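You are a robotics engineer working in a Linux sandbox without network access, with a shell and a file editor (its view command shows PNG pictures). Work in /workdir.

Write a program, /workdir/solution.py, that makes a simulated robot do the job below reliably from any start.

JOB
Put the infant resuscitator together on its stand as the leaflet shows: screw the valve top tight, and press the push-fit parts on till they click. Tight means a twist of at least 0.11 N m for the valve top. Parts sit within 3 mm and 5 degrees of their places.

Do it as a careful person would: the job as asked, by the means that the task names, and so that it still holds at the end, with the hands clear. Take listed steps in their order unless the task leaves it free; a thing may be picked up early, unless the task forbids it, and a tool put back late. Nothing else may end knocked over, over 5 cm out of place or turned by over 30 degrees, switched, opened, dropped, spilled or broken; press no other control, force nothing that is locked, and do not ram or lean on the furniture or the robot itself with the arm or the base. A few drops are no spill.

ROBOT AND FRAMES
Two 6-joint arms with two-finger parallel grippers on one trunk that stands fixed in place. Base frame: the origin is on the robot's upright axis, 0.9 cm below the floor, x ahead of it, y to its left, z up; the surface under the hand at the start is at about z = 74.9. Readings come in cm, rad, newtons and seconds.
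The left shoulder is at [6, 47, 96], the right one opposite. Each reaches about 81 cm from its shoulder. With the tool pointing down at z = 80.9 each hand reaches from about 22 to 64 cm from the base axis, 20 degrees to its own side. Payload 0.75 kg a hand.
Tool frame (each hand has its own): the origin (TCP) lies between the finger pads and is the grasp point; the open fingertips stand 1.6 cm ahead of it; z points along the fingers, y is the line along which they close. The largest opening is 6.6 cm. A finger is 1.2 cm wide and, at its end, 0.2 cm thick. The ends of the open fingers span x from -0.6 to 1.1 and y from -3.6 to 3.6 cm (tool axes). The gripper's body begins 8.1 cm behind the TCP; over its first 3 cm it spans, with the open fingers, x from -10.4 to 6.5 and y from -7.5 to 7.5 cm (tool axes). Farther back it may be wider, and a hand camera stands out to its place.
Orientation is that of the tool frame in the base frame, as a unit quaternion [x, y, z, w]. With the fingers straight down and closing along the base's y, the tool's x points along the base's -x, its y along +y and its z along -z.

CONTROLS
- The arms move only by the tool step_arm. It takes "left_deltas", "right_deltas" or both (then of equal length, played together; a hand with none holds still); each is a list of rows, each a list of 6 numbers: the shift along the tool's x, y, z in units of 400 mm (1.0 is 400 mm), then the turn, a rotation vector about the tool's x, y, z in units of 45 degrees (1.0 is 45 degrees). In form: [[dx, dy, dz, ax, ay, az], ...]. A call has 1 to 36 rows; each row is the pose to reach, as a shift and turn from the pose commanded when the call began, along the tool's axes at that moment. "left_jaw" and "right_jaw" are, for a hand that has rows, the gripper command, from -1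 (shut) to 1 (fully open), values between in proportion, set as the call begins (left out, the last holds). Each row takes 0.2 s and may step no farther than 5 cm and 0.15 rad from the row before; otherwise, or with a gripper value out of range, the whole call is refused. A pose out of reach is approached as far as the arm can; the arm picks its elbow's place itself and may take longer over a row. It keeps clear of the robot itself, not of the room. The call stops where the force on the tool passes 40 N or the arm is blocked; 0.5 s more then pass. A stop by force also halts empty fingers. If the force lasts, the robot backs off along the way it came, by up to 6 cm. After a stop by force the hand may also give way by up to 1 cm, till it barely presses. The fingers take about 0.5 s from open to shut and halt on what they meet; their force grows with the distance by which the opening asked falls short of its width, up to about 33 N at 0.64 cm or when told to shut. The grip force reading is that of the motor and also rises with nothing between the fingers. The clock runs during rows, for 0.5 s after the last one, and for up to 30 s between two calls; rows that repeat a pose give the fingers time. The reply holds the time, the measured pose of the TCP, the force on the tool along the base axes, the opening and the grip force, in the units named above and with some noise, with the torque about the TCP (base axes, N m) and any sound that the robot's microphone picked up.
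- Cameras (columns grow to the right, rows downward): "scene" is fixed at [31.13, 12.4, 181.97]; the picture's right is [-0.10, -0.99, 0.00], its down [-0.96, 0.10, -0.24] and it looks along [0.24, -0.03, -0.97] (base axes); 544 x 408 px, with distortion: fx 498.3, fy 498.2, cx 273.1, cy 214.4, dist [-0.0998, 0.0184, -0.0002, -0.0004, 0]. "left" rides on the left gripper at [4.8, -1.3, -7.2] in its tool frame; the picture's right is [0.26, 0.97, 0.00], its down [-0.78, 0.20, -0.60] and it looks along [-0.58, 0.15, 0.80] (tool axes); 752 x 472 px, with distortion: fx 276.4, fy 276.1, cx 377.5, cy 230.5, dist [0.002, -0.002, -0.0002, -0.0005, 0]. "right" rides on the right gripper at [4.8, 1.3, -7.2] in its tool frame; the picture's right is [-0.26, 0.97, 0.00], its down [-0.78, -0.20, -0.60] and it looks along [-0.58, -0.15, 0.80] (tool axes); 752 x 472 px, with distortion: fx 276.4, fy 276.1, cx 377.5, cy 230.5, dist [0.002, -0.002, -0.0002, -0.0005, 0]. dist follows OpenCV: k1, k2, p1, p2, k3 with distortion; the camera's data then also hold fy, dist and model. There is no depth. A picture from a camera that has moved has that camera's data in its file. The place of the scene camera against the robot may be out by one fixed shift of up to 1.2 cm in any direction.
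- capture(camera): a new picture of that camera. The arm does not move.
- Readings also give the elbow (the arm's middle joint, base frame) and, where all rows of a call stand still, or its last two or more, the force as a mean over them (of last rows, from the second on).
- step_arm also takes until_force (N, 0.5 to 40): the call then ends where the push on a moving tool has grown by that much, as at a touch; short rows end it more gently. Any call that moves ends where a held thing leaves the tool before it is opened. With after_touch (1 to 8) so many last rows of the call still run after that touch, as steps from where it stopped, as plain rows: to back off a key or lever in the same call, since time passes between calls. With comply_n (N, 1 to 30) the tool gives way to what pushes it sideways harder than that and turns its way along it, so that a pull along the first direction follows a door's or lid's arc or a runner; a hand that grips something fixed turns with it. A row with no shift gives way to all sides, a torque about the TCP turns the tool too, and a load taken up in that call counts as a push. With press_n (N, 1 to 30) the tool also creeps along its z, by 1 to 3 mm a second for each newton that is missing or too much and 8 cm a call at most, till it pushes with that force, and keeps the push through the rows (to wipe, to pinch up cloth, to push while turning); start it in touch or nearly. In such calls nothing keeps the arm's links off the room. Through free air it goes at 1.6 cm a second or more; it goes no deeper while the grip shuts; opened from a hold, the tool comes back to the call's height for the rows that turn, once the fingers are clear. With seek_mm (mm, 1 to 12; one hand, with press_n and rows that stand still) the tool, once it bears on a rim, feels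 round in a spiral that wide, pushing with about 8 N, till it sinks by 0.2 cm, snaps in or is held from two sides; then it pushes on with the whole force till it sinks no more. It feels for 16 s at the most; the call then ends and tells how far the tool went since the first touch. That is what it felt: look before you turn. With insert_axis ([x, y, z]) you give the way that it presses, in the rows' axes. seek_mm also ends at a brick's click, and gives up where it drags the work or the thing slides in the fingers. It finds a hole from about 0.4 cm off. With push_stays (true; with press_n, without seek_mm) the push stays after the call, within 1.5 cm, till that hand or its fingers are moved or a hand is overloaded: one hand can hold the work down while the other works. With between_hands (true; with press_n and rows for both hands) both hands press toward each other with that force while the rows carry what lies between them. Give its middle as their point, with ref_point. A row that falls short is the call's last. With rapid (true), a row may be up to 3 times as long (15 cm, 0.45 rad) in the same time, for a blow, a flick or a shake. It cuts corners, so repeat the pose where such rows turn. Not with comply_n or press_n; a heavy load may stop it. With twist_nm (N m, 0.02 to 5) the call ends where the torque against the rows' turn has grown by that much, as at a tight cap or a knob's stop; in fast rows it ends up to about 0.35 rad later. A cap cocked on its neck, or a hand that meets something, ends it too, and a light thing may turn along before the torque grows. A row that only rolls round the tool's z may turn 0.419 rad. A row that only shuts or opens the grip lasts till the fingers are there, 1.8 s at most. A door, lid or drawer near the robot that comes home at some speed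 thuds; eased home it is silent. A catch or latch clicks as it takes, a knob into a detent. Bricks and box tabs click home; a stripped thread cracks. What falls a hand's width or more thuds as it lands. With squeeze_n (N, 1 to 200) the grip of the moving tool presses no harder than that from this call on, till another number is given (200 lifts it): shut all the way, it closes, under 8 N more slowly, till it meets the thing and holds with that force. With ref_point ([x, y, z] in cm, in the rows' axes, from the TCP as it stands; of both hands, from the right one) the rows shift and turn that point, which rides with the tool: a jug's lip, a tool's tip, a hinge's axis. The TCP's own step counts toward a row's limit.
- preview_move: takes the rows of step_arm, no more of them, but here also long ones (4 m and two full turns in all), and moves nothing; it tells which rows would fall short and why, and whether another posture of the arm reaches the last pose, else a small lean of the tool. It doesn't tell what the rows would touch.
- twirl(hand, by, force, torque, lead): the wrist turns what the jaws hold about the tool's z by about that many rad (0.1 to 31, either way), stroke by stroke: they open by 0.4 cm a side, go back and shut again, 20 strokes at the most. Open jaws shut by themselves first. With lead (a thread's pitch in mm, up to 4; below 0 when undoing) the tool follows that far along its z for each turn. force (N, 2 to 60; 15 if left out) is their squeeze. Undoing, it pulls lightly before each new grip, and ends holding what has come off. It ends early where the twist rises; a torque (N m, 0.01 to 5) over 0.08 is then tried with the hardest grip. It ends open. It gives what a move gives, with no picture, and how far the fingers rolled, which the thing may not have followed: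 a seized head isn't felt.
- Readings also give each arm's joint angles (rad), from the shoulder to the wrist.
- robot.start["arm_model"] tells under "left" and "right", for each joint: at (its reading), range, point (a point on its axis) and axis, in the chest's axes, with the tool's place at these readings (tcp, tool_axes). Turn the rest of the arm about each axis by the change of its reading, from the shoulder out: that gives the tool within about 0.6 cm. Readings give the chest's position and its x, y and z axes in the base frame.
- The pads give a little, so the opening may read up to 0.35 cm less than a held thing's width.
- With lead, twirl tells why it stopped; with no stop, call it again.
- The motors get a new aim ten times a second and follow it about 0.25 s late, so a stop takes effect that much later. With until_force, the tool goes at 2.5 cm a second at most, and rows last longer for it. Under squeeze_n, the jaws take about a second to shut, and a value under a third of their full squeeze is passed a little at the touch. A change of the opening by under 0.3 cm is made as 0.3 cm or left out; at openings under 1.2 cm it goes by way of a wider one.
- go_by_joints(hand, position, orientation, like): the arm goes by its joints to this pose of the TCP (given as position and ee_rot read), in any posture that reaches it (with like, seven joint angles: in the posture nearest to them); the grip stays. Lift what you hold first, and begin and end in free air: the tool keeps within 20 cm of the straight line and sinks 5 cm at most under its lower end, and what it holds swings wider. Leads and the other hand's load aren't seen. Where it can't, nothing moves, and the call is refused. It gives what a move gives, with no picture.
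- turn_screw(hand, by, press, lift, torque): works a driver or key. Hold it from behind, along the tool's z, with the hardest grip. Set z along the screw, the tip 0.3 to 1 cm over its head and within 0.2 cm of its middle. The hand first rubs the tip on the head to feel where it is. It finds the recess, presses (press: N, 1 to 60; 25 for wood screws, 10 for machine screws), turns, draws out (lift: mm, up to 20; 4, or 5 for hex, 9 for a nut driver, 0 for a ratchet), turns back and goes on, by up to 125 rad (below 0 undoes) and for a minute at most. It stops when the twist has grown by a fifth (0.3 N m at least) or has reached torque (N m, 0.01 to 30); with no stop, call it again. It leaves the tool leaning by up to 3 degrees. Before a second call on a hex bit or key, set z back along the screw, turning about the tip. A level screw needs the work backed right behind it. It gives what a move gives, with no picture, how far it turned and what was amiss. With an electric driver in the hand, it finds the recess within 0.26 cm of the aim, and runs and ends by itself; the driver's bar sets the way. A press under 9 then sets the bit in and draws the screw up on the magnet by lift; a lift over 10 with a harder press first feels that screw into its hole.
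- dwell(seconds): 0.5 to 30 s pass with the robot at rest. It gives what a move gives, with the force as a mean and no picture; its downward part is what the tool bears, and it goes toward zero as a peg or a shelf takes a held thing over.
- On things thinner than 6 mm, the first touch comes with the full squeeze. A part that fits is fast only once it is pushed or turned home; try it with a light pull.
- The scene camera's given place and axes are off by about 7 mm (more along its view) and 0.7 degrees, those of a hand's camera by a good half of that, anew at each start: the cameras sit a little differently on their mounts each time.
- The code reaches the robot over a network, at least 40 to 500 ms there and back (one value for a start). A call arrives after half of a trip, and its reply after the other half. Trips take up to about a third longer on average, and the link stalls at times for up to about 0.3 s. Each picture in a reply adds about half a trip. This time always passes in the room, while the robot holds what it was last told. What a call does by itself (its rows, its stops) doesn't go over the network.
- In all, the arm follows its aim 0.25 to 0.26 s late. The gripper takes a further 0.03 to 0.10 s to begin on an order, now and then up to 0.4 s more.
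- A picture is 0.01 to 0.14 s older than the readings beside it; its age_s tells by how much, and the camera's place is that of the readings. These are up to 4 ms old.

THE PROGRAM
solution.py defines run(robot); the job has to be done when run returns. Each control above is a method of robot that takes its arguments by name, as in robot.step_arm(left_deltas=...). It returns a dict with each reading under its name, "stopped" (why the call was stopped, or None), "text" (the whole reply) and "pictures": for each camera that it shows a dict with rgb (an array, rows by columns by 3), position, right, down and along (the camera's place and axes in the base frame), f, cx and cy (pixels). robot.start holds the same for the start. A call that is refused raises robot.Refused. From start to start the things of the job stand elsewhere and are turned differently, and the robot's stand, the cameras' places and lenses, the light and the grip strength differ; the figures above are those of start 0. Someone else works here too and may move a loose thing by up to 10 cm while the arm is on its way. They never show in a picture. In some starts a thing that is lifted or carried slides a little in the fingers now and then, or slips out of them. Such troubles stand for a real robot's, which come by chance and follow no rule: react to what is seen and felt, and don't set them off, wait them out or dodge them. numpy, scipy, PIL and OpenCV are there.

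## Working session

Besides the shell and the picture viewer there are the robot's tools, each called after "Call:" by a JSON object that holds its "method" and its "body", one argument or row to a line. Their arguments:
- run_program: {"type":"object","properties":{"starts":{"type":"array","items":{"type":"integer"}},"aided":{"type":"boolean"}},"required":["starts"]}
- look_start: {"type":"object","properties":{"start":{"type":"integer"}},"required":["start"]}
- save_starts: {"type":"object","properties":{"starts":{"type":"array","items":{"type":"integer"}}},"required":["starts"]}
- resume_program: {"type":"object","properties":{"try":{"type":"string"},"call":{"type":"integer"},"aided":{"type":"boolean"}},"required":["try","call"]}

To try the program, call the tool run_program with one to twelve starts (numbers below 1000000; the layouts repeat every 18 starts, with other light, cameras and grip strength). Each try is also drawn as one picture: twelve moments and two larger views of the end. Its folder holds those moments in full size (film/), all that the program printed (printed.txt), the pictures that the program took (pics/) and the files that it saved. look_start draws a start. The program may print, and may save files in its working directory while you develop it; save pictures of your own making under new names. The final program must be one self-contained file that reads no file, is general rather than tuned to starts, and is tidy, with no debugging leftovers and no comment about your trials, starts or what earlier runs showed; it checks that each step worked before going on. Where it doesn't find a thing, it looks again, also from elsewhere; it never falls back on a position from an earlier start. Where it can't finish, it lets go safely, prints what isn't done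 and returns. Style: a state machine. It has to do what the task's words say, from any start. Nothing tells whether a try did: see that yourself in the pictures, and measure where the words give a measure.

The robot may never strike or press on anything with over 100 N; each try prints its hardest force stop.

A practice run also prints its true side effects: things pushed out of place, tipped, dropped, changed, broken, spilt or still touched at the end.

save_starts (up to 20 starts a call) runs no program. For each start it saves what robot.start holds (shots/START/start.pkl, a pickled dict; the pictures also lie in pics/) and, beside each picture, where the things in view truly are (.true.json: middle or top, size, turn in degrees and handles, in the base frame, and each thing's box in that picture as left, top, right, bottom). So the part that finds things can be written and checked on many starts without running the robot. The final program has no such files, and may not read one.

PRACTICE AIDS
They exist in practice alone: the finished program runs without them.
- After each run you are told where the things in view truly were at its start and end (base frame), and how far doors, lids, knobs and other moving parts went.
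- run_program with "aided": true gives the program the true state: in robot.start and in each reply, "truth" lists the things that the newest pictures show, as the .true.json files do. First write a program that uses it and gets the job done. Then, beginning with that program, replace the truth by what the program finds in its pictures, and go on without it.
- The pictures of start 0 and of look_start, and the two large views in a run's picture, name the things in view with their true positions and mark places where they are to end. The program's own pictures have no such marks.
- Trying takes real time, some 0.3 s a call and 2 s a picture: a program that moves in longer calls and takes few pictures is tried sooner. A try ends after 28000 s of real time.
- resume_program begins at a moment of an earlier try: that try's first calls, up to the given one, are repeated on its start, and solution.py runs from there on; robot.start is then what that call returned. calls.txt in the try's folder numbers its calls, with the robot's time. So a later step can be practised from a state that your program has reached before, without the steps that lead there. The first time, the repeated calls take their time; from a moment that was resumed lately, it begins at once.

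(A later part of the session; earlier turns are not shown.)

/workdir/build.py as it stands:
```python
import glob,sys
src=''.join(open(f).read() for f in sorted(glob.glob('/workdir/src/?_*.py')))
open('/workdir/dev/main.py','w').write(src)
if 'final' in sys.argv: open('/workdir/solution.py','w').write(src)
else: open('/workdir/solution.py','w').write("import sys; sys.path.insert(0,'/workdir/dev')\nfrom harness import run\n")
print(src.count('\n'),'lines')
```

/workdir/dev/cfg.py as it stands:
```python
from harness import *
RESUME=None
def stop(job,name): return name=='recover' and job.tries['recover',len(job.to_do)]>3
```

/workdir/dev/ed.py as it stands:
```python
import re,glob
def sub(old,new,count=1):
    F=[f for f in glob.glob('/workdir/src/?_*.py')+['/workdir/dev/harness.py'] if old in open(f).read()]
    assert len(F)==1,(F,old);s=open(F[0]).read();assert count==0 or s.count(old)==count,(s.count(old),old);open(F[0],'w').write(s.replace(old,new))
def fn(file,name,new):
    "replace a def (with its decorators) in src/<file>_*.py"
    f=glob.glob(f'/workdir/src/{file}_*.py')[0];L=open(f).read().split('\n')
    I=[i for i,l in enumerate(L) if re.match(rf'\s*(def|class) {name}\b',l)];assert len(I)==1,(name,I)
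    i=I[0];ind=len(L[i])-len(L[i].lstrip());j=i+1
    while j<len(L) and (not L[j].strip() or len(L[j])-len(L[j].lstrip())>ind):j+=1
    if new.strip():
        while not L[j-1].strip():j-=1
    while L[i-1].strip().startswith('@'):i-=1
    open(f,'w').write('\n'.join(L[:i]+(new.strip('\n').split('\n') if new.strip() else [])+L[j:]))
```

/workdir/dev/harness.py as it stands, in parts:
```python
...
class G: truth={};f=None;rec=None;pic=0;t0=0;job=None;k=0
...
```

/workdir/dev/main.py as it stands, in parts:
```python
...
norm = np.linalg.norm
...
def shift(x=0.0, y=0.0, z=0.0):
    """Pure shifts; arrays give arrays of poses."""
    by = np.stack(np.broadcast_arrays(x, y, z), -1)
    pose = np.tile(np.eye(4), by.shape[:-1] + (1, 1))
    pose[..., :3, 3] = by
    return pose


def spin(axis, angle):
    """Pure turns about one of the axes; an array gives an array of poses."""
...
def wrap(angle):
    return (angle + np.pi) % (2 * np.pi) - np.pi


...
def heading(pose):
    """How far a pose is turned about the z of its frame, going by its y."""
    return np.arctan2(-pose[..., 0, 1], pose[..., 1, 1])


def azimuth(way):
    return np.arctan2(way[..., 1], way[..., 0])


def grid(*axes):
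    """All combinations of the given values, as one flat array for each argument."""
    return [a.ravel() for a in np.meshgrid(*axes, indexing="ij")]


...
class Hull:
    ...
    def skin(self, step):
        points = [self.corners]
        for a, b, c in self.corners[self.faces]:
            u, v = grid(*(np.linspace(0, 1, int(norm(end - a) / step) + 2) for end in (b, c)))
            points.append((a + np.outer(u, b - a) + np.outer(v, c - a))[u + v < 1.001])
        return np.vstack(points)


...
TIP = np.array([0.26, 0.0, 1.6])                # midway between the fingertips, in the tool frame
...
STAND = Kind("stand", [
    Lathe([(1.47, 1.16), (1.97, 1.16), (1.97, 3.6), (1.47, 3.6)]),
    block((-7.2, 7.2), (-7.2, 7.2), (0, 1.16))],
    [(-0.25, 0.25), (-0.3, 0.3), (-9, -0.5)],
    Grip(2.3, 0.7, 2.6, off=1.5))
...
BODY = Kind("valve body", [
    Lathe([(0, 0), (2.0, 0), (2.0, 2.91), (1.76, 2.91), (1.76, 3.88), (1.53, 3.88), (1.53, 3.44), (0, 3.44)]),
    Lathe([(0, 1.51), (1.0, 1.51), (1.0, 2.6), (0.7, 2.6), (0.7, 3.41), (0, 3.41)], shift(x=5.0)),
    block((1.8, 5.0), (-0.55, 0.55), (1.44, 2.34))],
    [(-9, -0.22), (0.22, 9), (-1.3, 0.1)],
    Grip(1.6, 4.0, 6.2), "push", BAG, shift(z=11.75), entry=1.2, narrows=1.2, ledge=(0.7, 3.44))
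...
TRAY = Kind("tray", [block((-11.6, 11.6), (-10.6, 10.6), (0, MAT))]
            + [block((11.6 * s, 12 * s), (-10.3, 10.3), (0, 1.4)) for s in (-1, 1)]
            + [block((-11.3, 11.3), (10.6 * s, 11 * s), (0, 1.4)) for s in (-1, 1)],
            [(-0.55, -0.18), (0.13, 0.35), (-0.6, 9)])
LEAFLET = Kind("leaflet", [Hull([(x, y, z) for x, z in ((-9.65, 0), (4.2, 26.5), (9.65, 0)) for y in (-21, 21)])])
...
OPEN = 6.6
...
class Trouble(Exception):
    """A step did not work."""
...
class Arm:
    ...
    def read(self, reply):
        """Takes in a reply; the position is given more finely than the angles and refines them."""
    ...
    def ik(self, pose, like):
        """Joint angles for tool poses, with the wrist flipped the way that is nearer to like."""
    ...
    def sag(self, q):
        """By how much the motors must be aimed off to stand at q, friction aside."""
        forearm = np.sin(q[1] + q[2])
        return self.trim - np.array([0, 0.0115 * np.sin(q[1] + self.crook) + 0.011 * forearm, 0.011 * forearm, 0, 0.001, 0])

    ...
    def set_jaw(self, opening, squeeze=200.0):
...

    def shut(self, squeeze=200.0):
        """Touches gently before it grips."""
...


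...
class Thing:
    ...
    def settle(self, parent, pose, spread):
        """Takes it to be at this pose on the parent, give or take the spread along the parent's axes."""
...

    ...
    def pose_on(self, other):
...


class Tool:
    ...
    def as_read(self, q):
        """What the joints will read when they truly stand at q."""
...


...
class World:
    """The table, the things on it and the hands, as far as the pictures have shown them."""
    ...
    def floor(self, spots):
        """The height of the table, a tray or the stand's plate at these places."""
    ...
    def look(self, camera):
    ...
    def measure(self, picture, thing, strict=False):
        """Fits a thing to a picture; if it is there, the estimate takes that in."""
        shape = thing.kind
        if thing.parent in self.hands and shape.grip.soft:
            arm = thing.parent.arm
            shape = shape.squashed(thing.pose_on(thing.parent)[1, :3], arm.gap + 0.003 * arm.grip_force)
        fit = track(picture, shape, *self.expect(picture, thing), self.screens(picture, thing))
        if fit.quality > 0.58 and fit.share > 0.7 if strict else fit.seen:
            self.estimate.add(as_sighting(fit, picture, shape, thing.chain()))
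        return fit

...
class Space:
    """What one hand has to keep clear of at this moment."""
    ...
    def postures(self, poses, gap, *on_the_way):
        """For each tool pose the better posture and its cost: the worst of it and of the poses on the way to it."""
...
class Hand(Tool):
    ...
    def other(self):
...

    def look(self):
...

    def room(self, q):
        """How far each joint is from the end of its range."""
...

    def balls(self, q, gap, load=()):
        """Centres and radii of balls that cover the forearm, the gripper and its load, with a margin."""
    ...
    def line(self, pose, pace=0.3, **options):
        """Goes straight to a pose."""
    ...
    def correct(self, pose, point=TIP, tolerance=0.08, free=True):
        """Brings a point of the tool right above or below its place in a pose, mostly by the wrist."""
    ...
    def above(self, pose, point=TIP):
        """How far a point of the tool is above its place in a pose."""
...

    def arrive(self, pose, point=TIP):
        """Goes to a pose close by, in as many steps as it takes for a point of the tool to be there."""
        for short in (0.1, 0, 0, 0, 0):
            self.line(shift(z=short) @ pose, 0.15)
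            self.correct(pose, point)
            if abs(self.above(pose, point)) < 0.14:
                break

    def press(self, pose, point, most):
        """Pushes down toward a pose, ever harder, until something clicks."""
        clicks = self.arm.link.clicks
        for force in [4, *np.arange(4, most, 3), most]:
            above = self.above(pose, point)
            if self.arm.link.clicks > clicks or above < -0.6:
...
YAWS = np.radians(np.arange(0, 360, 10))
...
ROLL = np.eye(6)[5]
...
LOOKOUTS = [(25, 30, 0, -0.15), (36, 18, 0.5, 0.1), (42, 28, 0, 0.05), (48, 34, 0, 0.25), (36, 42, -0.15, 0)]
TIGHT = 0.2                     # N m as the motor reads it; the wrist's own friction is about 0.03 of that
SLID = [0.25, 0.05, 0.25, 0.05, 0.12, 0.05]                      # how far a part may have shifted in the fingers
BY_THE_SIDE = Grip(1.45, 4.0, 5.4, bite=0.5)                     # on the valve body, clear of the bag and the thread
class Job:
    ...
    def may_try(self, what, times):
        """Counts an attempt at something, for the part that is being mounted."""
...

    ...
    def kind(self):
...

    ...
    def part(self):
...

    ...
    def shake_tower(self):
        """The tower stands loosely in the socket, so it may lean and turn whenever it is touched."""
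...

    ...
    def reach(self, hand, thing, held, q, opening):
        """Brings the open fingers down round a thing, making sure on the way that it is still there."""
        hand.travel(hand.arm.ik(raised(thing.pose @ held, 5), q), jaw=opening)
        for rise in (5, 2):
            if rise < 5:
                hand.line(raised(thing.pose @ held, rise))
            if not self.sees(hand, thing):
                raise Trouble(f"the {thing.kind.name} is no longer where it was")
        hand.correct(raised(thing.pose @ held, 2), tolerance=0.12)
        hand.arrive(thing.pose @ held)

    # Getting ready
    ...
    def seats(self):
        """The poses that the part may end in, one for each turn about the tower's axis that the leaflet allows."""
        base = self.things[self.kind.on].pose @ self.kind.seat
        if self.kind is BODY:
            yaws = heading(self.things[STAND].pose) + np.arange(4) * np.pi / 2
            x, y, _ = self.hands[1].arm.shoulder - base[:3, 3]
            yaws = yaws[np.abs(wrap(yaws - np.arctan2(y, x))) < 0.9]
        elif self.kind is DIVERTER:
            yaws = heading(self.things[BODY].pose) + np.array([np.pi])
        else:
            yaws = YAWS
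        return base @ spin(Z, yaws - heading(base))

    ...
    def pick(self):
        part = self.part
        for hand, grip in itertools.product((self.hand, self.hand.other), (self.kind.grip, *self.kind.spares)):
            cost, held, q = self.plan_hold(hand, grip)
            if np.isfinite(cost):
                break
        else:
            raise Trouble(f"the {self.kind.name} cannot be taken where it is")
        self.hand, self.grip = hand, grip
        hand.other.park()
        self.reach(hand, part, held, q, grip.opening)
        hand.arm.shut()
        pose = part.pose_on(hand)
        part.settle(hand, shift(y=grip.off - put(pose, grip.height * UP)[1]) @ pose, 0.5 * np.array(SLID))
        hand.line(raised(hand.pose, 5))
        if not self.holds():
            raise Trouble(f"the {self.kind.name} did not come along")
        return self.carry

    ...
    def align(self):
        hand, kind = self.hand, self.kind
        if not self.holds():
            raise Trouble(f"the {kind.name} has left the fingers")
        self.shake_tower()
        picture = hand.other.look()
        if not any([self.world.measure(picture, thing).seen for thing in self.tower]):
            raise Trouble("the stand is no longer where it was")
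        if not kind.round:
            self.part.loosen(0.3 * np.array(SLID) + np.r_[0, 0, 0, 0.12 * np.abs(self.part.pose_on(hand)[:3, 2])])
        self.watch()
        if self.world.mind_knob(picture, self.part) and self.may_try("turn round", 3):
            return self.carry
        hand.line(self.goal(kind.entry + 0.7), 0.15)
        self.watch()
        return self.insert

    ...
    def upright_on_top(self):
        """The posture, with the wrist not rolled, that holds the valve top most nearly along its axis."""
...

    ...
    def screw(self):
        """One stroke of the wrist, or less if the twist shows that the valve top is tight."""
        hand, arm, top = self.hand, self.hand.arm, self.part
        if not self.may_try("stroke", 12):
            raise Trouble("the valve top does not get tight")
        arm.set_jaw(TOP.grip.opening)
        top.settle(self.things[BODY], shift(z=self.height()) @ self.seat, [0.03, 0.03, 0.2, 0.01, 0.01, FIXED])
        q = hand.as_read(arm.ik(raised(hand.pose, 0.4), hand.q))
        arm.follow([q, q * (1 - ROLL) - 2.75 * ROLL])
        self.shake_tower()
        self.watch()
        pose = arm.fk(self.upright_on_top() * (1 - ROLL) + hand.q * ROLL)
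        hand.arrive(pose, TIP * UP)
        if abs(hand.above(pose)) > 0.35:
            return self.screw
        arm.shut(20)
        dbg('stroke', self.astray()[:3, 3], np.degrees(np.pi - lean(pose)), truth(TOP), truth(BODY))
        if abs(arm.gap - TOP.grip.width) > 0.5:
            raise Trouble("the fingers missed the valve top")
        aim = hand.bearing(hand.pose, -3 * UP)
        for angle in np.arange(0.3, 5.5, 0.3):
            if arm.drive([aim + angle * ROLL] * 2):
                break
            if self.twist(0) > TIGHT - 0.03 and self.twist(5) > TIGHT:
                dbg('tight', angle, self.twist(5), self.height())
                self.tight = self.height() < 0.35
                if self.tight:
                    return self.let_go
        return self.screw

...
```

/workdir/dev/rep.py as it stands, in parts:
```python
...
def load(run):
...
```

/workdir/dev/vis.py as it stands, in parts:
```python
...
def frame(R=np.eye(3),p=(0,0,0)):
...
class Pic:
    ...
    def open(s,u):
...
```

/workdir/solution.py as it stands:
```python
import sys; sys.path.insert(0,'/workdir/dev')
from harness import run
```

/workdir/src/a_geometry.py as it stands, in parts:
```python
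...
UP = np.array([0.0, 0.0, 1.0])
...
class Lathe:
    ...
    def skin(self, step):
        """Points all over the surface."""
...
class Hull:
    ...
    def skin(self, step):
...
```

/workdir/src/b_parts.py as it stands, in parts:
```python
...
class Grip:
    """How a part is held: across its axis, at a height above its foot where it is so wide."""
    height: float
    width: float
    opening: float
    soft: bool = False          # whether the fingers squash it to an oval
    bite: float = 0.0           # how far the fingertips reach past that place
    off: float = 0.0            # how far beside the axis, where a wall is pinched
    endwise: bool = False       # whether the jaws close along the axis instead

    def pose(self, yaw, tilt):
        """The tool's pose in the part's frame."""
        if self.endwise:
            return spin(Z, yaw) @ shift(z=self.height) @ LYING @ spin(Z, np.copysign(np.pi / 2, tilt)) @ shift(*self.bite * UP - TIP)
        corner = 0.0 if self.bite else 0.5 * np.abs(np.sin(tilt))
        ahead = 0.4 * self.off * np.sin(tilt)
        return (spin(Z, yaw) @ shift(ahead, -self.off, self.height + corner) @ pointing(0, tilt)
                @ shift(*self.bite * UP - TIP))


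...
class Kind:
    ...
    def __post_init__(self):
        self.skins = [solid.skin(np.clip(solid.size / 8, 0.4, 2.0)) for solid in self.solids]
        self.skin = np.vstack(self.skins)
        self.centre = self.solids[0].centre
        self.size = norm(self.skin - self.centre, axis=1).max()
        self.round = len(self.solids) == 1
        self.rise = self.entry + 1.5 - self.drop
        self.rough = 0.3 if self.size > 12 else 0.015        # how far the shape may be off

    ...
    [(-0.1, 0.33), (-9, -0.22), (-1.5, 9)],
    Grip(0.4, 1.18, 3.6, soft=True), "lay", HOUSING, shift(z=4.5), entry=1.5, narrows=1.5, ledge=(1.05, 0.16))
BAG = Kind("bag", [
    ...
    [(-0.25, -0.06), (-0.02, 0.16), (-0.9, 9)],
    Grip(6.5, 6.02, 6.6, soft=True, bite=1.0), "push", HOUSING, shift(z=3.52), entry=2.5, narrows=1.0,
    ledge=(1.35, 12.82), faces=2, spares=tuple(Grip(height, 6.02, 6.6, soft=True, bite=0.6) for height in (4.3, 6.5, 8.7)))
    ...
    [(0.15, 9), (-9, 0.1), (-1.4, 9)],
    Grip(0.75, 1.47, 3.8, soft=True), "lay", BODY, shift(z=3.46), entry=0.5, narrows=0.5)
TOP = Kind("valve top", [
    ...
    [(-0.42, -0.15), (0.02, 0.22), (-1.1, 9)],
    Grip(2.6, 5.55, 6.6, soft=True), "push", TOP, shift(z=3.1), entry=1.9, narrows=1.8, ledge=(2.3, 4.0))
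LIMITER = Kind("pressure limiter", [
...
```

```bash
cd /workdir/dev; cat > hb3.py <<'E'
from harness import *
import time,sys
main.dbg=print
for d in sorted(sum([glob.glob(f'/workdir/runs/{p}*') for p in sys.argv[1].split(',')],[])):
    F=sorted(glob.glob(d+'/ck/*_screw.pkl'))
    if not F:continue
    job,name,G.truth=pickle.load(open(F[0],'rb'))
    self=job;hand,helper,body=job.hand,job.hand.other,job.things[BODY]
    hand.arm.gap=6.4
    helper.arm.q=helper.as_read(helper.rest);helper.arm.gap=6.6
    upright=self.upright_on_top()
    rolls = [(upright + roll * ROLL, OPEN) for roll in np.arange(-3, 3.1, 0.4)]
    yaw, tilt, side = grid(YAWS, np.radians(np.arange(75, 121, 5)), (-1, 1))
    holds = BY_THE_SIDE.pose(yaw, tilt * side)
    poses = body.pose @ holds
    job.world.whim=0;sp=Space(helper, also=rolls)
    q, cost = sp.postures(poses, BY_THE_SIDE.opening, *(poses @ shift(z=z) for z in (-2, -4, -6)))
    rel=np.degrees(wrap(heading(body.pose)-azimuth(helper.arm.shoulder-body.centre)))
    print(d[-11:],helper.side,body.pose[:2,3],'arm rel %.0f'%rel,np.isfinite(cost).sum(),' '.join('%d/%d:%.1f'%(round(np.degrees(yaw[i])),round(np.degrees(tilt[i]*side[i])),cost[i]) for i in cost.argsort()[:6] if cost[i]<99))
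    if len(sys.argv)>2:
        s0=Space(helper)
        for i in np.flatnonzero((side<0)&(np.abs(np.degrees(tilt)-92)<9)&(yaw<2.2)):
            o=[]
            for z in(0,-6):
                qq=min([helper.arm.ik(poses[i]@shift(z=z),np.array([0,0,0,0,s,0])) for s in(900,-900)],key=lambda q:abs(q[3]));c,r=helper.balls(qq,5.4)
                A=np.stack([s0.cloud.query(c)[0],sp.cloud.query(c)[0],np.maximum(c[...,0]-17,c[...,2]-85),c[...,2]-job.world.floor(c)])-r
                o+=[A.min(1),A.argmin(1),'room %.2f'%helper.room(qq).min()]
            print(np.degrees([yaw[i],tilt[i]]),*o)
E
python hb3.py 029,026; python hb3.py 029_start48 v | cut -c1-170
```

```text
029_start48 right [39.49  4.71] arm rel -37 2 10/-90:1.2 20/-90:1.9
[ 0. 85.] [-0.24 -0.24  2.88  6.04] [12 12 14 11] room 0.38 [ 1.72  1.72 -1.05  6.6 ] [20 20 11 11] room 0.47
[ 0. 90.] [0.63 0.61 1.3  4.83] [12 12 14 11] room 0.33 [ 1.72  1.72 -0.41  4.87] [20 20 11 11] room 0.41
[ 0. 95.] [ 0.64  0.64 -0.52  3.69] [20 20 15 11] room 0.29 [ 1.74  1.74 -1.    3.21] [20 20 15 11] room 0.35
[  0. 100.] [ 0.63  0.63 -1.84  2.63] [20 20 15 11] room 0.24 [ 1.85  1.85 -3.34  1.63] [20 20 15 11] room 0.28
[10. 85.] [-0.27 -0.41  2.89  6.05] [12 12 14 11] room 0.39 [0.92 0.92 0.41 6.61] [20 20 11 11] room 0.34
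[10. 90.] [0.6  0.47 1.33 4.84] [12 12 15 11] room 0.32 [0.94 0.94 1.   4.88] [20 20 11 11] room 0.27
[10. 95.] [ 0.63  0.63 -0.51  3.7 ] [21 21 15 11] room 0.28 [ 0.96  0.96 -0.99  3.22] [20 20 15 11] room 0.22
[ 10. 100.] [ 0.63  0.63 -0.33  2.63] [21 21 15 11] room 0.24 [ 1.14  1.14 -3.33  1.63] [20 20 15 11] room 0.18
[20. 85.] [-0.39 -0.39  3.18  6.05] [12 12 15 11] room 0.19 [0.32 0.32 2.4  6.62] [20 20 11 11] room 0.16
[20. 90.] [0.24 0.24 1.46 4.84] [44 44 15 11] room 0.15 [0.33 0.33 1.36 4.89] [20 20 14 11] room 0.10
[20. 95.] [0.22 0.22 1.53 3.7 ] [44 44 15 11] room 0.11 [ 0.38  0.38 -0.98  3.22] [20 20 15 11] room 0.06
[ 20. 100.] [0.24 0.24 1.15 2.64] [44 44 63 11] room 0.08 [ 0.68  0.68 -2.83  1.64] [20 20 15 11] room 0.03
[30. 85.] [-0.59 -0.59  4.09  6.05] [42 42 15 11] room -0.02 [0.22 0.22 3.46 6.62] [20 20 14 11] room -0.04
[30. 90.] [-0.59 -0.59  4.05  4.84] [44 44 15 11] room -0.04 [0.25 0.25 1.38 4.89] [20 20 15 11] room -0.06
[30. 95.] [-0.59 -0.59  2.98  3.7 ] [44 44 63 11] room -0.06 [0.31 0.31 0.23 3.22] [20 20 15 11] room -0.08
[ 30. 100.] [-0.56 -0.56  2.3   2.64] [44 44 63 11] room -0.07 [0.63 0.63 0.43 1.64] [20 20 15 11] room -0.09
[40. 85.] [-1.08 -1.08  6.44  6.05] [42 42 63 11] room -0.08 [0.69 0.69 4.07 6.61] [20 20 15 11] room -0.09
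[40. 90.] [-0.94 -0.94  4.75  4.84] [44 44 63 11] room -0.09 [0.73 0.73 4.02 4.88] [20 20 15 11] room -0.10
[40. 95.] [-1.03 -1.03  4.87  3.7 ] [44 44 63 11] room -0.09 [0.76 0.76 2.9  3.22] [20 20 63 11] room -0.10
[ 40. 100.] [-0.96 -0.96  5.07  2.63] [44 44 63 11] room -0.10 [0.96 0.96 2.52 1.63] [20 20 63 11] room -0.11
[50. 85.] [-1.05 -1.05  7.74  6.04] [42 42 63 11] room 0.14 [1.44 1.44 7.28 6.6 ] [20 20 63 11] room 0.11
[50. 90.] [-0.8  -0.8   7.82  4.83] [42 42 63 11] room 0.10 [1.48 1.48 6.01 4.88] [20 20 63 11] room 0.06
[50. 95.] [-1.02 -1.02  7.07  3.69] [44 44 62 11] room 0.07 [1.5  1.5  6.21 3.21] [20 20 63 11] room 0.03
[ 50. 100.] [-0.96 -0.96  6.41  2.63] [44 44 62 11] room 0.05 [1.61 1.61 5.2  1.63] [20 20 62 11] room 0.01
[60. 85.] [-0.86 -0.86 10.02  6.03] [44 44 62 11] room 0.34 [ 2.3   2.3  10.04  6.59] [20 20 63 11] room 0.29
[60. 90.] [-0.82 -0.82  8.92  4.83] [44 44 62 11] room 0.28 [2.34 2.34 9.18 4.86] [20 20 62 11] room 0.23
[60. 95.] [-0.8  -0.8   9.12  3.69] [44 44 62 11] room 0.24 [2.35 2.35 8.58 3.2 ] [20 20 62 11] room 0.18
[ 60. 100.] [-0.76 -0.76  9.25  2.62] [38 38 61 11] room 0.21 [2.41 2.41 8.91 1.62] [20 20 62 11] room 0.15
[70. 85.] [-0.49 -0.49 11.76  6.02] [38 38 62 11] room 0.41 [ 3.17  2.85 11.77  6.57] [20 20 62 11] room 0.47
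[70. 90.] [-0.44 -0.44 11.72  4.81] [38 38 61 11] room 0.36 [ 3.21  3.17 12.09  4.85] [20 20 62 11] room 0.40
[70. 95.] [-0.44 -0.44 10.2   3.68] [38 38 61 11] room 0.32 [ 2.76  2.76 10.75  3.18] [11 11 61 11] room 0.34
[ 70. 100.] [-0.43 -0.43  9.99  2.61] [38 38 61 11] room 0.27 [ 1.36  1.36 10.58  1.6 ] [11 11 61 11] room 0.30
[80. 85.] [-0.35 -0.35 12.26  6.01] [32 32 61 11] room 0.34 [ 3.78  2.88 13.52  6.55] [20 21 61 11] room 0.41
[80. 90.] [-0.32 -0.32 12.13  4.8 ] [32 32 61 11] room 0.29 [ 3.44  3.2  13.09  4.83] [11 21 61 11] room 0.36
[80. 95.] [-0.3  -0.3  12.36  3.66] [32 32 61 11] room 0.25 [ 1.8   1.8  13.46  3.17] [11 11 61 11] room 0.30
[ 80. 100.] [-0.25 -0.25 11.35  2.6 ] [32 32 60 11] room 0.20 [ 0.23  0.23 11.64  1.58] [11 11 60 11] room 0.24
[90. 85.] [-0.17 -0.19 13.9   5.19] [18 12 60 11] room 0.24 [ 3.43  2.87 15.1   5.73] [12 20 60 11] room 0.30
[90. 90.] [-0.17 -0.17 12.58  4.79] [18 18 60 11] room 0.20 [ 3.8   3.18 13.4   4.01] [11 20 60 11] room 0.25
[90. 95.] [-0.17 -0.17 11.77  3.65] [18 18 60 11] room 0.16 [ 2.18  2.18 13.44  2.35] [11 11 60 11] room 0.19
[ 90. 100.] [-0.16 -0.16 11.95  2.59] [18 18 60 11] room 0.12 [ 0.7   0.7  13.2   0.76] [11 11 59 11] room 0.13
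[100.  85.] [-0.18 -0.32 13.32  5.97] [18 12 60 11] room 0.12 [ 4.    2.88 14.72  5.71] [12 21 59 11] room 0.15
[100.  90.] [-0.18 -0.18 12.74  4.77] [18 18 59 11] room 0.08 [ 3.12  3.12 13.17  3.98] [11 11 59 11] room 0.10
[100.  95.] [-0.18 -0.18 11.44  3.63] [18 18 59 11] room 0.04 [ 1.44  1.44 12.23  2.32] [11 11 59 11] room 0.05
[100. 100.] [-0.17 -0.17 10.42  2.57] [18 18 59 11] room -0.00 [-0.08 -0.08 12.44  0.74] [11 11 59 11] room -0.01
[110.  85.] [-0.05 -0.21 10.87  5.95] [20 12 58 11] room -0.06 [4.13 2.88 9.88 5.68] [21 20 58 11] room -0.10
[110.  90.] [-0.02 -0.02  9.68  4.75] [18 18 58 11] room -0.10 [2.88 2.88 9.53 3.96] [11 11 58 11] room -0.15
[110.  95.] [-0.02 -0.02  8.36  3.62] [18 18 58 11] room -0.15 [1.26 1.26 9.6  2.3 ] [11 11 58 11] room -0.21
[110. 100.] [-0.02 -0.02  7.77  2.56] [18 18 58 11] room -0.19 [-0.31 -0.31  9.5   0.72] [11 11 58 11] room -0.28
[120.  85.] [-0.38 -0.65  7.71  6.04] [29 12 58 11] room -0.29 [2.45 1.56 9.32 5.8 ] [21 21 58 11] room -0.28
[120.  90.] [-0.35 -0.35  7.68  4.9 ] [35 35 58 11] room -0.32 [2.47 1.88 9.29 4.22] [17 21 58 11] room -0.32
[120.  95.] [-0.51 -0.51  7.59  3.85] [35 35 58 11] room -0.35 [1.69 1.69 9.17 2.71] [11 11 58 11] room -0.35
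[120. 100.] [-0.59 -0.59  7.42  2.87] [35 35 58 11] room -0.38 [0.23 0.23 8.96 1.3 ] [11 11 58 11] room -0.39Traceback (most recent call last):
  File "/workdir/dev/hb3.py", line 17, in <module>
    q, cost = sp.postures(poses, BY_THE_SIDE.opening, *(poses @ shift(z=z) for z in (-2, -4, -6)))
              ~~~~~~~~~~~^^^^^^^^^^^^^^^^^^^^^^^^^^^^^^^^^^^^^^^^^^^^^^^^^^^^^^^^^^^^^^^^^^^^^^^^^
  File "/workdir/dev/main.py", line 1276, in postures
    return best, least - 0.1 * self.world.whim * self.world.dice.gumbel(size=len(least))
                                                 ^^^^^^^^^^^^^^^
AttributeError: 'World' object has no attribute 'dice'
```

```bash
cd /workdir/dev; cat > hb3.py <<'E'
from harness import *
import time,sys
main.dbg=print
for d in sorted(sum([glob.glob(f'/workdir/runs/{p}*') for p in sys.argv[1].split(',')],[])):
    F=sorted(glob.glob(d+'/ck/*_screw.pkl'))
    if not F:continue
    job,name,G.truth=pickle.load(open(F[0],'rb'))
    self=job;hand,helper,body=job.hand,job.hand.other,job.things[BODY]
    hand.arm.gap=6.4
    helper.arm.q=helper.as_read(helper.rest);helper.arm.gap=6.6
    upright=self.upright_on_top()
    rolls = [(upright + roll * ROLL, OPEN) for roll in np.arange(-3, 3.1, 0.4)]
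    yaw, tilt, side = grid(YAWS, np.radians(np.arange(75, 121, 5)), (-1, 1))
    holds = BY_THE_SIDE.pose(yaw, tilt * side);job.world.whim=0;out=[]
    for rel in range(-50,91,10):
        h=azimuth(job.hands[1].arm.shoulder-body.centre)+np.radians(rel)
        body.settle(body.parent,body.pose_on(body.parent)@spin(Z,h-heading(body.pose)),[.01]*6)
        poses = body.pose @ holds
        q, cost = Space(helper, also=rolls).postures(poses, BY_THE_SIDE.opening, *(poses @ shift(z=z) for z in (-2, -4, -6)))
        out.append('%2d:%.1f'%(np.isfinite(cost).sum(),min(cost.min(),9.9)))
    print(d[-2:],helper.side[0],np.round(body.pose[:2,3]),'\t',' '.join(out))
E
echo "rel -50 .. 90"; python hb3.py 029
```

```text
rel -50 .. 90
45 l [38. -4.] 	  7:1.3 15:1.1 23:1.0 31:1.0 39:0.8 44:0.7 47:0.7 47:0.6 48:0.6 48:0.6 48:0.6 48:0.6 47:0.6 43:0.6 35:0.6
46 r [38.  3.] 	  6:1.5  3:1.3  4:1.1  8:0.8 17:0.6 24:0.6 28:0.6 34:0.6 37:0.7 34:0.8 32:0.9 25:0.9 18:1.1 11:1.4  5:2.0
47 l [42. -5.] 	  8:1.3 12:1.4 18:1.1 24:1.0 32:0.9 41:0.8 46:0.7 51:0.6 55:0.6 57:0.6 59:0.6 61:0.6 63:0.6 64:0.6 59:0.6
48 r [39.  5.] 	  1:1.6  2:1.2  2:1.2  7:1.2 13:0.6 21:0.6 29:0.6 36:0.7 37:0.8 35:0.9 26:1.0 17:1.0 10:1.4  4:1.8  1:1.2
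49 l [46. -8.] 	  4:1.4  2:1.6  3:1.9  7:1.4 14:1.2 22:1.1 30:0.9 35:0.8 44:0.7 51:0.7 53:0.7 54:0.7 55:0.7 55:0.7 55:0.7
50 r [38.  2.] 	  5:1.4  3:1.3  6:0.9  9:0.7 13:0.6 20:0.6 24:0.6 28:0.6 31:0.7 33:0.8 30:0.8 23:0.8 16:1.0 10:1.3  4:1.9
51 l [40. -4.] 	  7:1.4 13:1.1 21:1.0 30:0.9 39:0.9 45:0.7 48:0.7 51:0.6 53:0.6 54:0.6 55:0.6 55:0.6 55:0.6 51:0.6 44:0.6
52 l [41. -4.] 	  8:1.6 13:1.2 19:1.0 26:1.0 33:0.9 38:0.8 42:0.7 46:0.6 47:0.6 48:0.6 49:0.6 50:0.6 50:0.6 47:0.6 42:0.6
53 l [40. -3.] 	  6:1.3 11:1.1 18:0.9 25:0.8 32:0.8 39:0.8 42:0.7 42:0.7 42:0.7 42:0.7 42:0.7 42:0.6 42:0.6 38:0.6 33:0.7
55 l [ 34. -10.] 	  7:1.3 14:1.1 21:1.0 28:0.9 35:0.8 38:0.7 38:0.6 39:0.6 40:0.6 40:0.6 40:0.6 40:0.6 39:0.6 35:0.6 28:0.6
58 l [40. -4.] 	  7:1.5 14:1.1 22:1.0 30:1.0 39:0.9 44:0.8 47:0.7 50:0.6 51:0.6 52:0.6 53:0.6 53:0.6 53:0.6 49:0.6 41:0.6
60 l [43. -6.] 	  6:1.0  9:1.3 15:1.2 22:1.1 31:0.9 40:0.8 45:0.7 51:0.6 59:0.6 61:0.6 63:0.6 65:0.6 67:0.6 67:0.6 63:0.6
```

```bash
cd /workdir/dev; python - <<'E'
from ed import *
sub("""            x, y, _ = self.hands[1].arm.shoulder - base[:3, 3]
            yaws = yaws[np.abs(wrap(yaws - np.arctan2(y, x))) < 0.9]
""","""            yaws = yaws[np.abs(wrap(yaws - azimuth(self.hands[1].arm.shoulder - base[:3, 3]) - SIDE_ARM)) < 0.82]
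""")
sub("""TIGHT = 0.2 ""","""SIDE_ARM = 0.4                  # its handiest bearing, from the line to the right shoulder
TIGHT = 0.22""")
sub("""    soft: bool = False          # whether the fingers squash it to an oval
""","""    give: float = 0.12          # by how much the fingers close beyond that width, squashing a soft part to an oval
""")
sub("Grip(0.4, 1.18, 3.6, soft=True)","Grip(0.45, 1.18, 3.6, give=0.73)")
sub("6.02, 6.6, soft=True","6.02, 6.6, give=0.85",2)
sub("Grip(0.75, 1.47, 3.8, soft=True)","Grip(0.75, 1.47, 3.8, give=0.33)")
sub("Grip(2.6, 5.55, 6.6, soft=True)","Grip(2.6, 5.55, 6.6, give=2.9)")
sub("shape.grip.soft:","shape.grip.give > 0.2:")
sub('''    def pose(self, yaw, tilt):
        """The tool's pose in the part's frame."""''','''    def misfit(self, gap):
        """Within -1 and 1 for the openings that shut fingers have in this grip."""
        return (gap - self.width + self.give) / (0.3 + 0.3 * self.give)

    def pose(self, yaw, tilt):
        """The tool's pose in the part's frame."""''')
sub("""        hand.arm.shut()
        pose = part.pose_on(hand)
""","""        hand.arm.shut()
        if abs(grip.misfit(hand.arm.gap)) > 1 and self.may_try("grip again", 4):
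            hand.arm.set_jaw(grip.opening)
            raise Trouble(f"the fingers have no good hold on the {self.kind.name}")
        pose = part.pose_on(hand)
""")
sub("""            raise Trouble(f"the {kind.name} has left the fingers")
        self.shake_tower()
        picture = hand.other.look()
""","""            raise Trouble(f"the {kind.name} has left the fingers")
        if self.grip.misfit(hand.arm.gap) < -1 and self.may_try("grip again", 4):
            return self.put_down
        self.shake_tower()
        picture = hand.other.look()
""")
fn('f','arrive','''
    def arrive(self, pose, point=TIP):
        """Goes to a pose close by, in as many steps as it takes; tells if a point of the tool has got there."""
        for count, short in enumerate((0.1, 0, 0, 0, 0)):
            self.line(shift(z=short) @ pose, 0.15)
            if self.above(pose, point) < 0.4:
                self.correct(pose, point)
            elif count >= 2:
                break
            if abs(self.above(pose, point)) < 0.14:
                break
        return abs(self.above(pose, point)) < 0.35
''')
sub("""        hand.arrive(thing.pose @ held)
""","""        if not hand.arrive(thing.pose @ held):
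            raise Trouble(f"the fingers do not get down to the {thing.kind.name}")
""")
sub("""        hand.arrive(pose, TIP * UP)
        if abs(hand.above(pose)) > 0.35:
""","""        if not hand.arrive(pose, TIP * UP):
""")
sub("""        self.skins = [solid.skin(np.clip(solid.size / 8, 0.4, 2.0)) for solid in self.solids]
""","""        self.skins = [solid.skin(np.clip(solid.breadth / 16, 0.4, 2.0)) for solid in self.solids]
""")
E
sed -n '/^class Lathe/,/def edges/p;/^class Hull/,/def edges/p' ../src/a_geometry.py; cat sim.py
```

```text
class Lathe:
    """A solid of revolution; its profile (radius, height) runs counter-clockwise round the material."""

    def __init__(self, profile, place=np.eye(4)):
        self.a = np.array(profile, float)
        self.b = np.roll(self.a, -1, 0)
        self.normals = unit(self.b - self.a)[:, ::-1] * [1, -1]
        self.place, self.back = place, np.linalg.inv(place)
        middle = (self.a[:, 1].min() + self.a[:, 1].max()) / 2
        self.centre, self.size = put(place, [0, 0, middle]), norm(self.a - [0, middle], axis=1).max()

    def edges(self, eye, step):
class Hull:
    """The convex solid round the given corners; it hides whatever comes within margin of it."""

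    def __init__(self, corners, margin=0.0):
        self.corners = np.array(corners, float)
        hull = ConvexHull(self.corners)
        self.planes, self.faces, self.margin = hull.equations, hull.simplices, margin
        self.joins = [(i, j, *np.delete(hull.simplices[i], k))
                      for i, near in enumerate(hull.neighbors) for k, j in enumerate(near)
                      if j > i and self.planes[i, :3] @ self.planes[j, :3] < 0.9999]
        self.centre = self.corners.mean(0)
        self.size = norm(self.corners - self.centre, axis=1).max() + margin

    def edges(self, eye, step):
"sim.py 'layouts' 'seeds' [v]: the state machine on a kinematic stand-in; seed>0 moves parts, seed>=100 also tips them"
import sys;sys.path.insert(0,'/workdir/dev')
import os,main,lib,pickle,time,traceback,multiprocessing as mp
from main import *
np.set_printoptions(precision=2,suppress=True,linewidth=220)
KINDS={k.name:k for k in vars(main).values() if isinstance(k,Kind)}
S=pickle.load(open('/workdir/runs/026_start36/log.pkl','rb'))[3]
for p in S['pictures'].values():p['rgb']=lib.rgb(p).astype(np.float32)
V='v' in sys.argv
class G:pass
main.dbg=lambda *a:V and print('    dbg',*a);main.truth=lambda k:''
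main.print=lambda *a:(G.out.append(a[0]),V and print(*a))
class R:
    start=S;Refused=KeyError
    def __init__(s):s.k=Link(s);s.o=dict(S,pictures={});s.n=0
    def capture(s,camera):return dict(pictures={camera:S['pictures'][camera]})
    def go_by_joints(s,hand,**kw):
        for a in s.k.arms:
            if a.side==hand:a.aim=a.q.copy()
        return dict(s.o)
    def dwell(s,**kw):return dict(s.o)
    def step_arm(s,**kw):
        s.n+=1;j=G.job;heard=''
        for a in s.k.arms:
            T=a.fk(a.aim);last=T
            for r in kw.get(a.side+'_deltas',[]):
                P=T@change(np.array(r)*np.repeat([40,np.pi/4],3));d=between(last,P);last=P;assert norm(d[:3])<5 and norm(d[3:])<.15,d
                a.aim=a.ik(P,a.aim);a.q=np.clip(a.q,a.aim-a.sag(a.aim)-FRICTION,a.aim-a.sag(a.aim)+FRICTION)
                if G.pressing:a.q=G.pressing[a.side]
            if a.side+'_jaw' in kw:
                g=(kw[a.side+'_jaw']+1)*3.3
                s.o[a.side+'_finger_gap']=g or {'hold_body':4,'pull_stand':.5,'square_up':2}.get(G.state) or j.kind.grip.width;s.o[a.side+'_grasp_force']=30*(not g)
            s.o[a.side+'_joint angles']=np.insert(a.q*a.mirror,2,0);s.o[a.side+'_position']=a.fk(a.q)[:3,3]
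            s.o[a.side+'_torque']=[0,0,.3*(j.tries['stroke',5]>1)]
        if G.state=='screw':j.part.settle(j.things[BODY],j.seat,[.03]*6)
        if G.pressing and j.kind.fit=='push' and G.state=='press_home':heard='snap'
        return dict(s.o,heard=heard)
_press=Hand.press
def press(s,*a):G.pressing={x.side:x.q.copy() for x in G.r.k.arms};_press(s,*a);G.pressing=None
Hand.press=press
def measure(w,pic,thing,strict=False):
    pose=inv(pic.pose)@thing.pose
    if put(pose,thing.kind.centre)[2]<2:return Fit(pose)
    o=Outline(pic,thing.kind,pose,w.screens(pic,thing),2.);return Fit(pose,.7*(o.enough and o.share>.15),o.share)
World.measure=measure;World.measure_above=lambda *a:False
Job.sees=lambda s,hand,thing,*o:s.world.measure(hand.look(),thing).seen
def new(s,owner,spread,c=0):s.current[owner]=u=Unknown();return u
Estimate.new=new
def find_all(s,parts):
    for k in parts:
        if k not in s.world.things:s.world.note(k,G.poses[k],.1)
Search.find_all=find_all;Search.find_stand=lambda s:None
_post=Space.postures
def postures(s,poses,gap,*way):
    G.plan=(s,poses,gap,way);return _post(s,poses,gap,*way)
Space.postures=postures
def why():
    s,poses,gap,way=G.plan;a=s.hand.arm;best=[]
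    for wr in(900,-900):
        q=a.ik(poses,np.array([0,0,0,0,wr,0]));Q=np.array([q]+[a.ik(p,q) for p in way]);ok=(np.minimum(Q-a.low,a.high-Q).min((0,2))>0)&(abs(q[:,3])<2)
        if ok.any():
            c=s.clearance(Q[:,ok],gap)
            for i in c.min(0).argsort()[-int(os.environ.get("N",2)):]:
                q=Q[:,ok][c[:,i].argmin(),i];C,R=s.hand.balls(q,gap,s.load);d,k=s.cloud.query(C);b=(np.minimum(d,C[:,2]-s.world.floor(C))-R).argmin()
                print('   why',s.hand.side,ok.sum(),c[:,i],'ball',put(inv(a.fk(q)),C[b]),'at',s.cloud.data[k[b]],'q',q,'lean %.0f'%np.degrees(np.pi-lean(a.fk(q))))
def one(a):
    i,seed=a;G.out=[];G.pressing=None;G.r=r=R();G.job=j=Job(r);w=j.world;G.state='survey';t0=time.process_time()
    things,w.edge,table=pickle.load(open(f'/workdir/dev/lay/{i}.pkl','rb'));w.table.settle(None,table,0)
    for n,p in things:w.note(KINDS[n],p,.1)
    rng=np.random.default_rng(a)
    for k in LEAFLET_ORDER if seed else []:
        p=w.things[k].pose;c=w.things[k].centre;w.forget(k);cloud=cKDTree(np.vstack([put(t.pose,np.vstack(t.kind.skins[t.kind is TRAY:]))[:,:2] for t in w.everything]))
        for _ in range(30):
            P=shift(*spin(Z,rng.uniform(0,7))[:2,0]*rng.uniform(0,10))@shift(*c)@spin(Z,rng.uniform(0,7))@shift(*-c)@p;cc=put(P,k.centre)
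            if seed>=100:R_=k.rests[rng.integers(len(k.rests))];P=shift(*cc[:2],w.floor(cc))@R_[rng.integers(len(R_))]
            if w.floor(cc)==w.floor(c) and w.inland(cc)>5 and cloud.query(put(P,k.skin)[:,:2])[0].min()>1.2:p=P;break
        w.note(k,p,.1)
    G.poses={k:t.pose for k,t in w.things.items()}
    for h in j.hands:h.arm.follow([h.rest])
    state=j.calibrate;notes=[]
    try:
        while state:
            G.state=state.__name__;k=j.kind
            if V:print(G.state,k and k.name,j.hand.side,j.hand.q)
            if G.state=='put_down':notes.append('pd:'+k.name[-4:])
            if G.state=='recover':
                notes.append('[%s%s]'%(G.out[-1],' %s %s lean %.0f'%(k.name[-4:],j.part.centre[:2].round(),np.degrees(lean(j.part.pose))) if j.part else ''))
                if 'why' in sys.argv and j.tries['recover',len(j.to_do)]==1:why()
                if j.tries['recover',len(j.to_do)]>1:
                    if not k:break
                    for h in j.hands:
                        for x in (h.arm,r.k.arms[h.side=='right']):x.q=h.rest.copy();x.aim=h.rest.copy()
                    w.note(k,G.poses[k],.1).settle(w.things[k.on],inv(w.things[k.on].pose)@j.seats()[0],0);j.to_do.pop(0);notes[-1]='SKIP';state=j.approach if j.to_do else None;w.whim=0;continue
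            if G.state=='square_up' and not j.tries['square up',0]:h=w.things[HOUSING];h.settle(h.parent,h.pose_on(h.parent)@spin(Z,rng.choice([-.2,.2])),0)
            state=j.step(state)
    except Exception: notes.append(traceback.format_exc()[-600:])
    return a,notes,w.things[STAND].centre[:2].round(),time.process_time()-t0
if __name__=='__main__':
    A=[(i,s) for s in eval(sys.argv[2]) for i in eval(sys.argv[1])]
    for a,notes,c,t in map(one,A) if V else mp.Pool(2).imap(one,A):
        if notes:print(a,c,*notes,flush=True)
    print('cpu',t)
```

```bash
cd /workdir/dev; python - <<'E'
from ed import *
sub("""        self.skins = [solid.skin(np.clip(solid.breadth / 16, 0.4, 2.0)) for solid in self.solids]
""","""        self.skins = [solid.skin(0.4 if i else np.clip(solid.size / 8, 0.4, 2.0)) for i, solid in enumerate(self.solids)]
""")
sub("""        points = [self.corners]
        for a, b, c in self.corners[self.faces]:
            u, v = grid(*(np.linspace(0, 1, int(norm(end - a) / step) + 2) for end in (b, c)))
""","""        points = [self.corners]
        for face in self.corners[self.faces]:
            a, b, c = face[norm(face - face.mean(0), axis=1).argsort()]
            u, v = grid(*(np.linspace(0, 1, int(norm(end - a) / step) + 2) for end in (b, c)))
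""")
s=open('sim.py').read()
s=s.replace("if a.side==hand:a.aim=a.q.copy()","if a.side==hand:a.aim=a.q+a.sag(a.q)")
s=s.replace("or j.kind.grip.width;","or (lambda g:g.width-g.give)(j.grip if G.state=='pick' else j.kind.grip);")
s=s.replace("World.measure_above=lambda *a:False","World.measure_above=World.mind_knob=lambda *a:False")
s=s.replace("main.dbg=lambda *a:V and print('    dbg',*a)","main.dbg=lambda *a:(a[0] is not None and isinstance(a[0],str) and a[0]=='way' and G.notes.append('way%s:%s'%(a[1:],G.state)),V and print('    dbg',*a))").replace("state=j.calibrate;notes=[]","state=j.calibrate;G.notes=notes=[]")
open('sim.py','w').write(s)
E
python ../build.py; python -c "
from main import *
print(len(TRAY.skin),len(STAND.skin),len(LEAFLET.skin),len(BODY.skin))"; time OMP_NUM_THREADS=1 OPENBLAS_NUM_THREADS=1 python sim.py 'range(18)' '[0]' why
```

```text
2285 lines
4208 4084 1148 1072
(0, 0) [41.  5.] way(0.8, 0):hold_body pd:rter
(1, 0) [35. -9.] pd:body
(3, 0) [38. -3.] pd:body way(0.8, 0):hold_body
(4, 0) [39. -4.] pd:iter
(6, 0) [44. -8.] pd:body
(7, 0) [38.  3.] way(0.8, 0):hold_body pd:iter
(8, 0) [40.  5.] way(0.8, 0):hold_body
(9, 0) [39. -4.] way(0.8, 0):hold_body
(10, 0) [37.  2.] way(0.8, 0):hold_body way(0.8, 15):approach
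(12, 0) [38.  2.] way(0.8, 0):approach pd:rter
(14, 0) [38.  3.] way(0.8, 15):approach
(17, 0) [40. -4.] way(0.8, 0):carry pd:body way(0.8, 15):hold_body
cpu 32.04135476199997
real	4m27.993s
user	8m27.907s
sys	0m0.252s
```

```bash
cd /workdir; df -h /workdir | tail -1; du -sh runs; cat solution.py
```

```text
/dev/vda        252G   13G   69G  16% /
9.6G	runs
import sys; sys.path.insert(0,'/workdir/dev')
from harness import run
```

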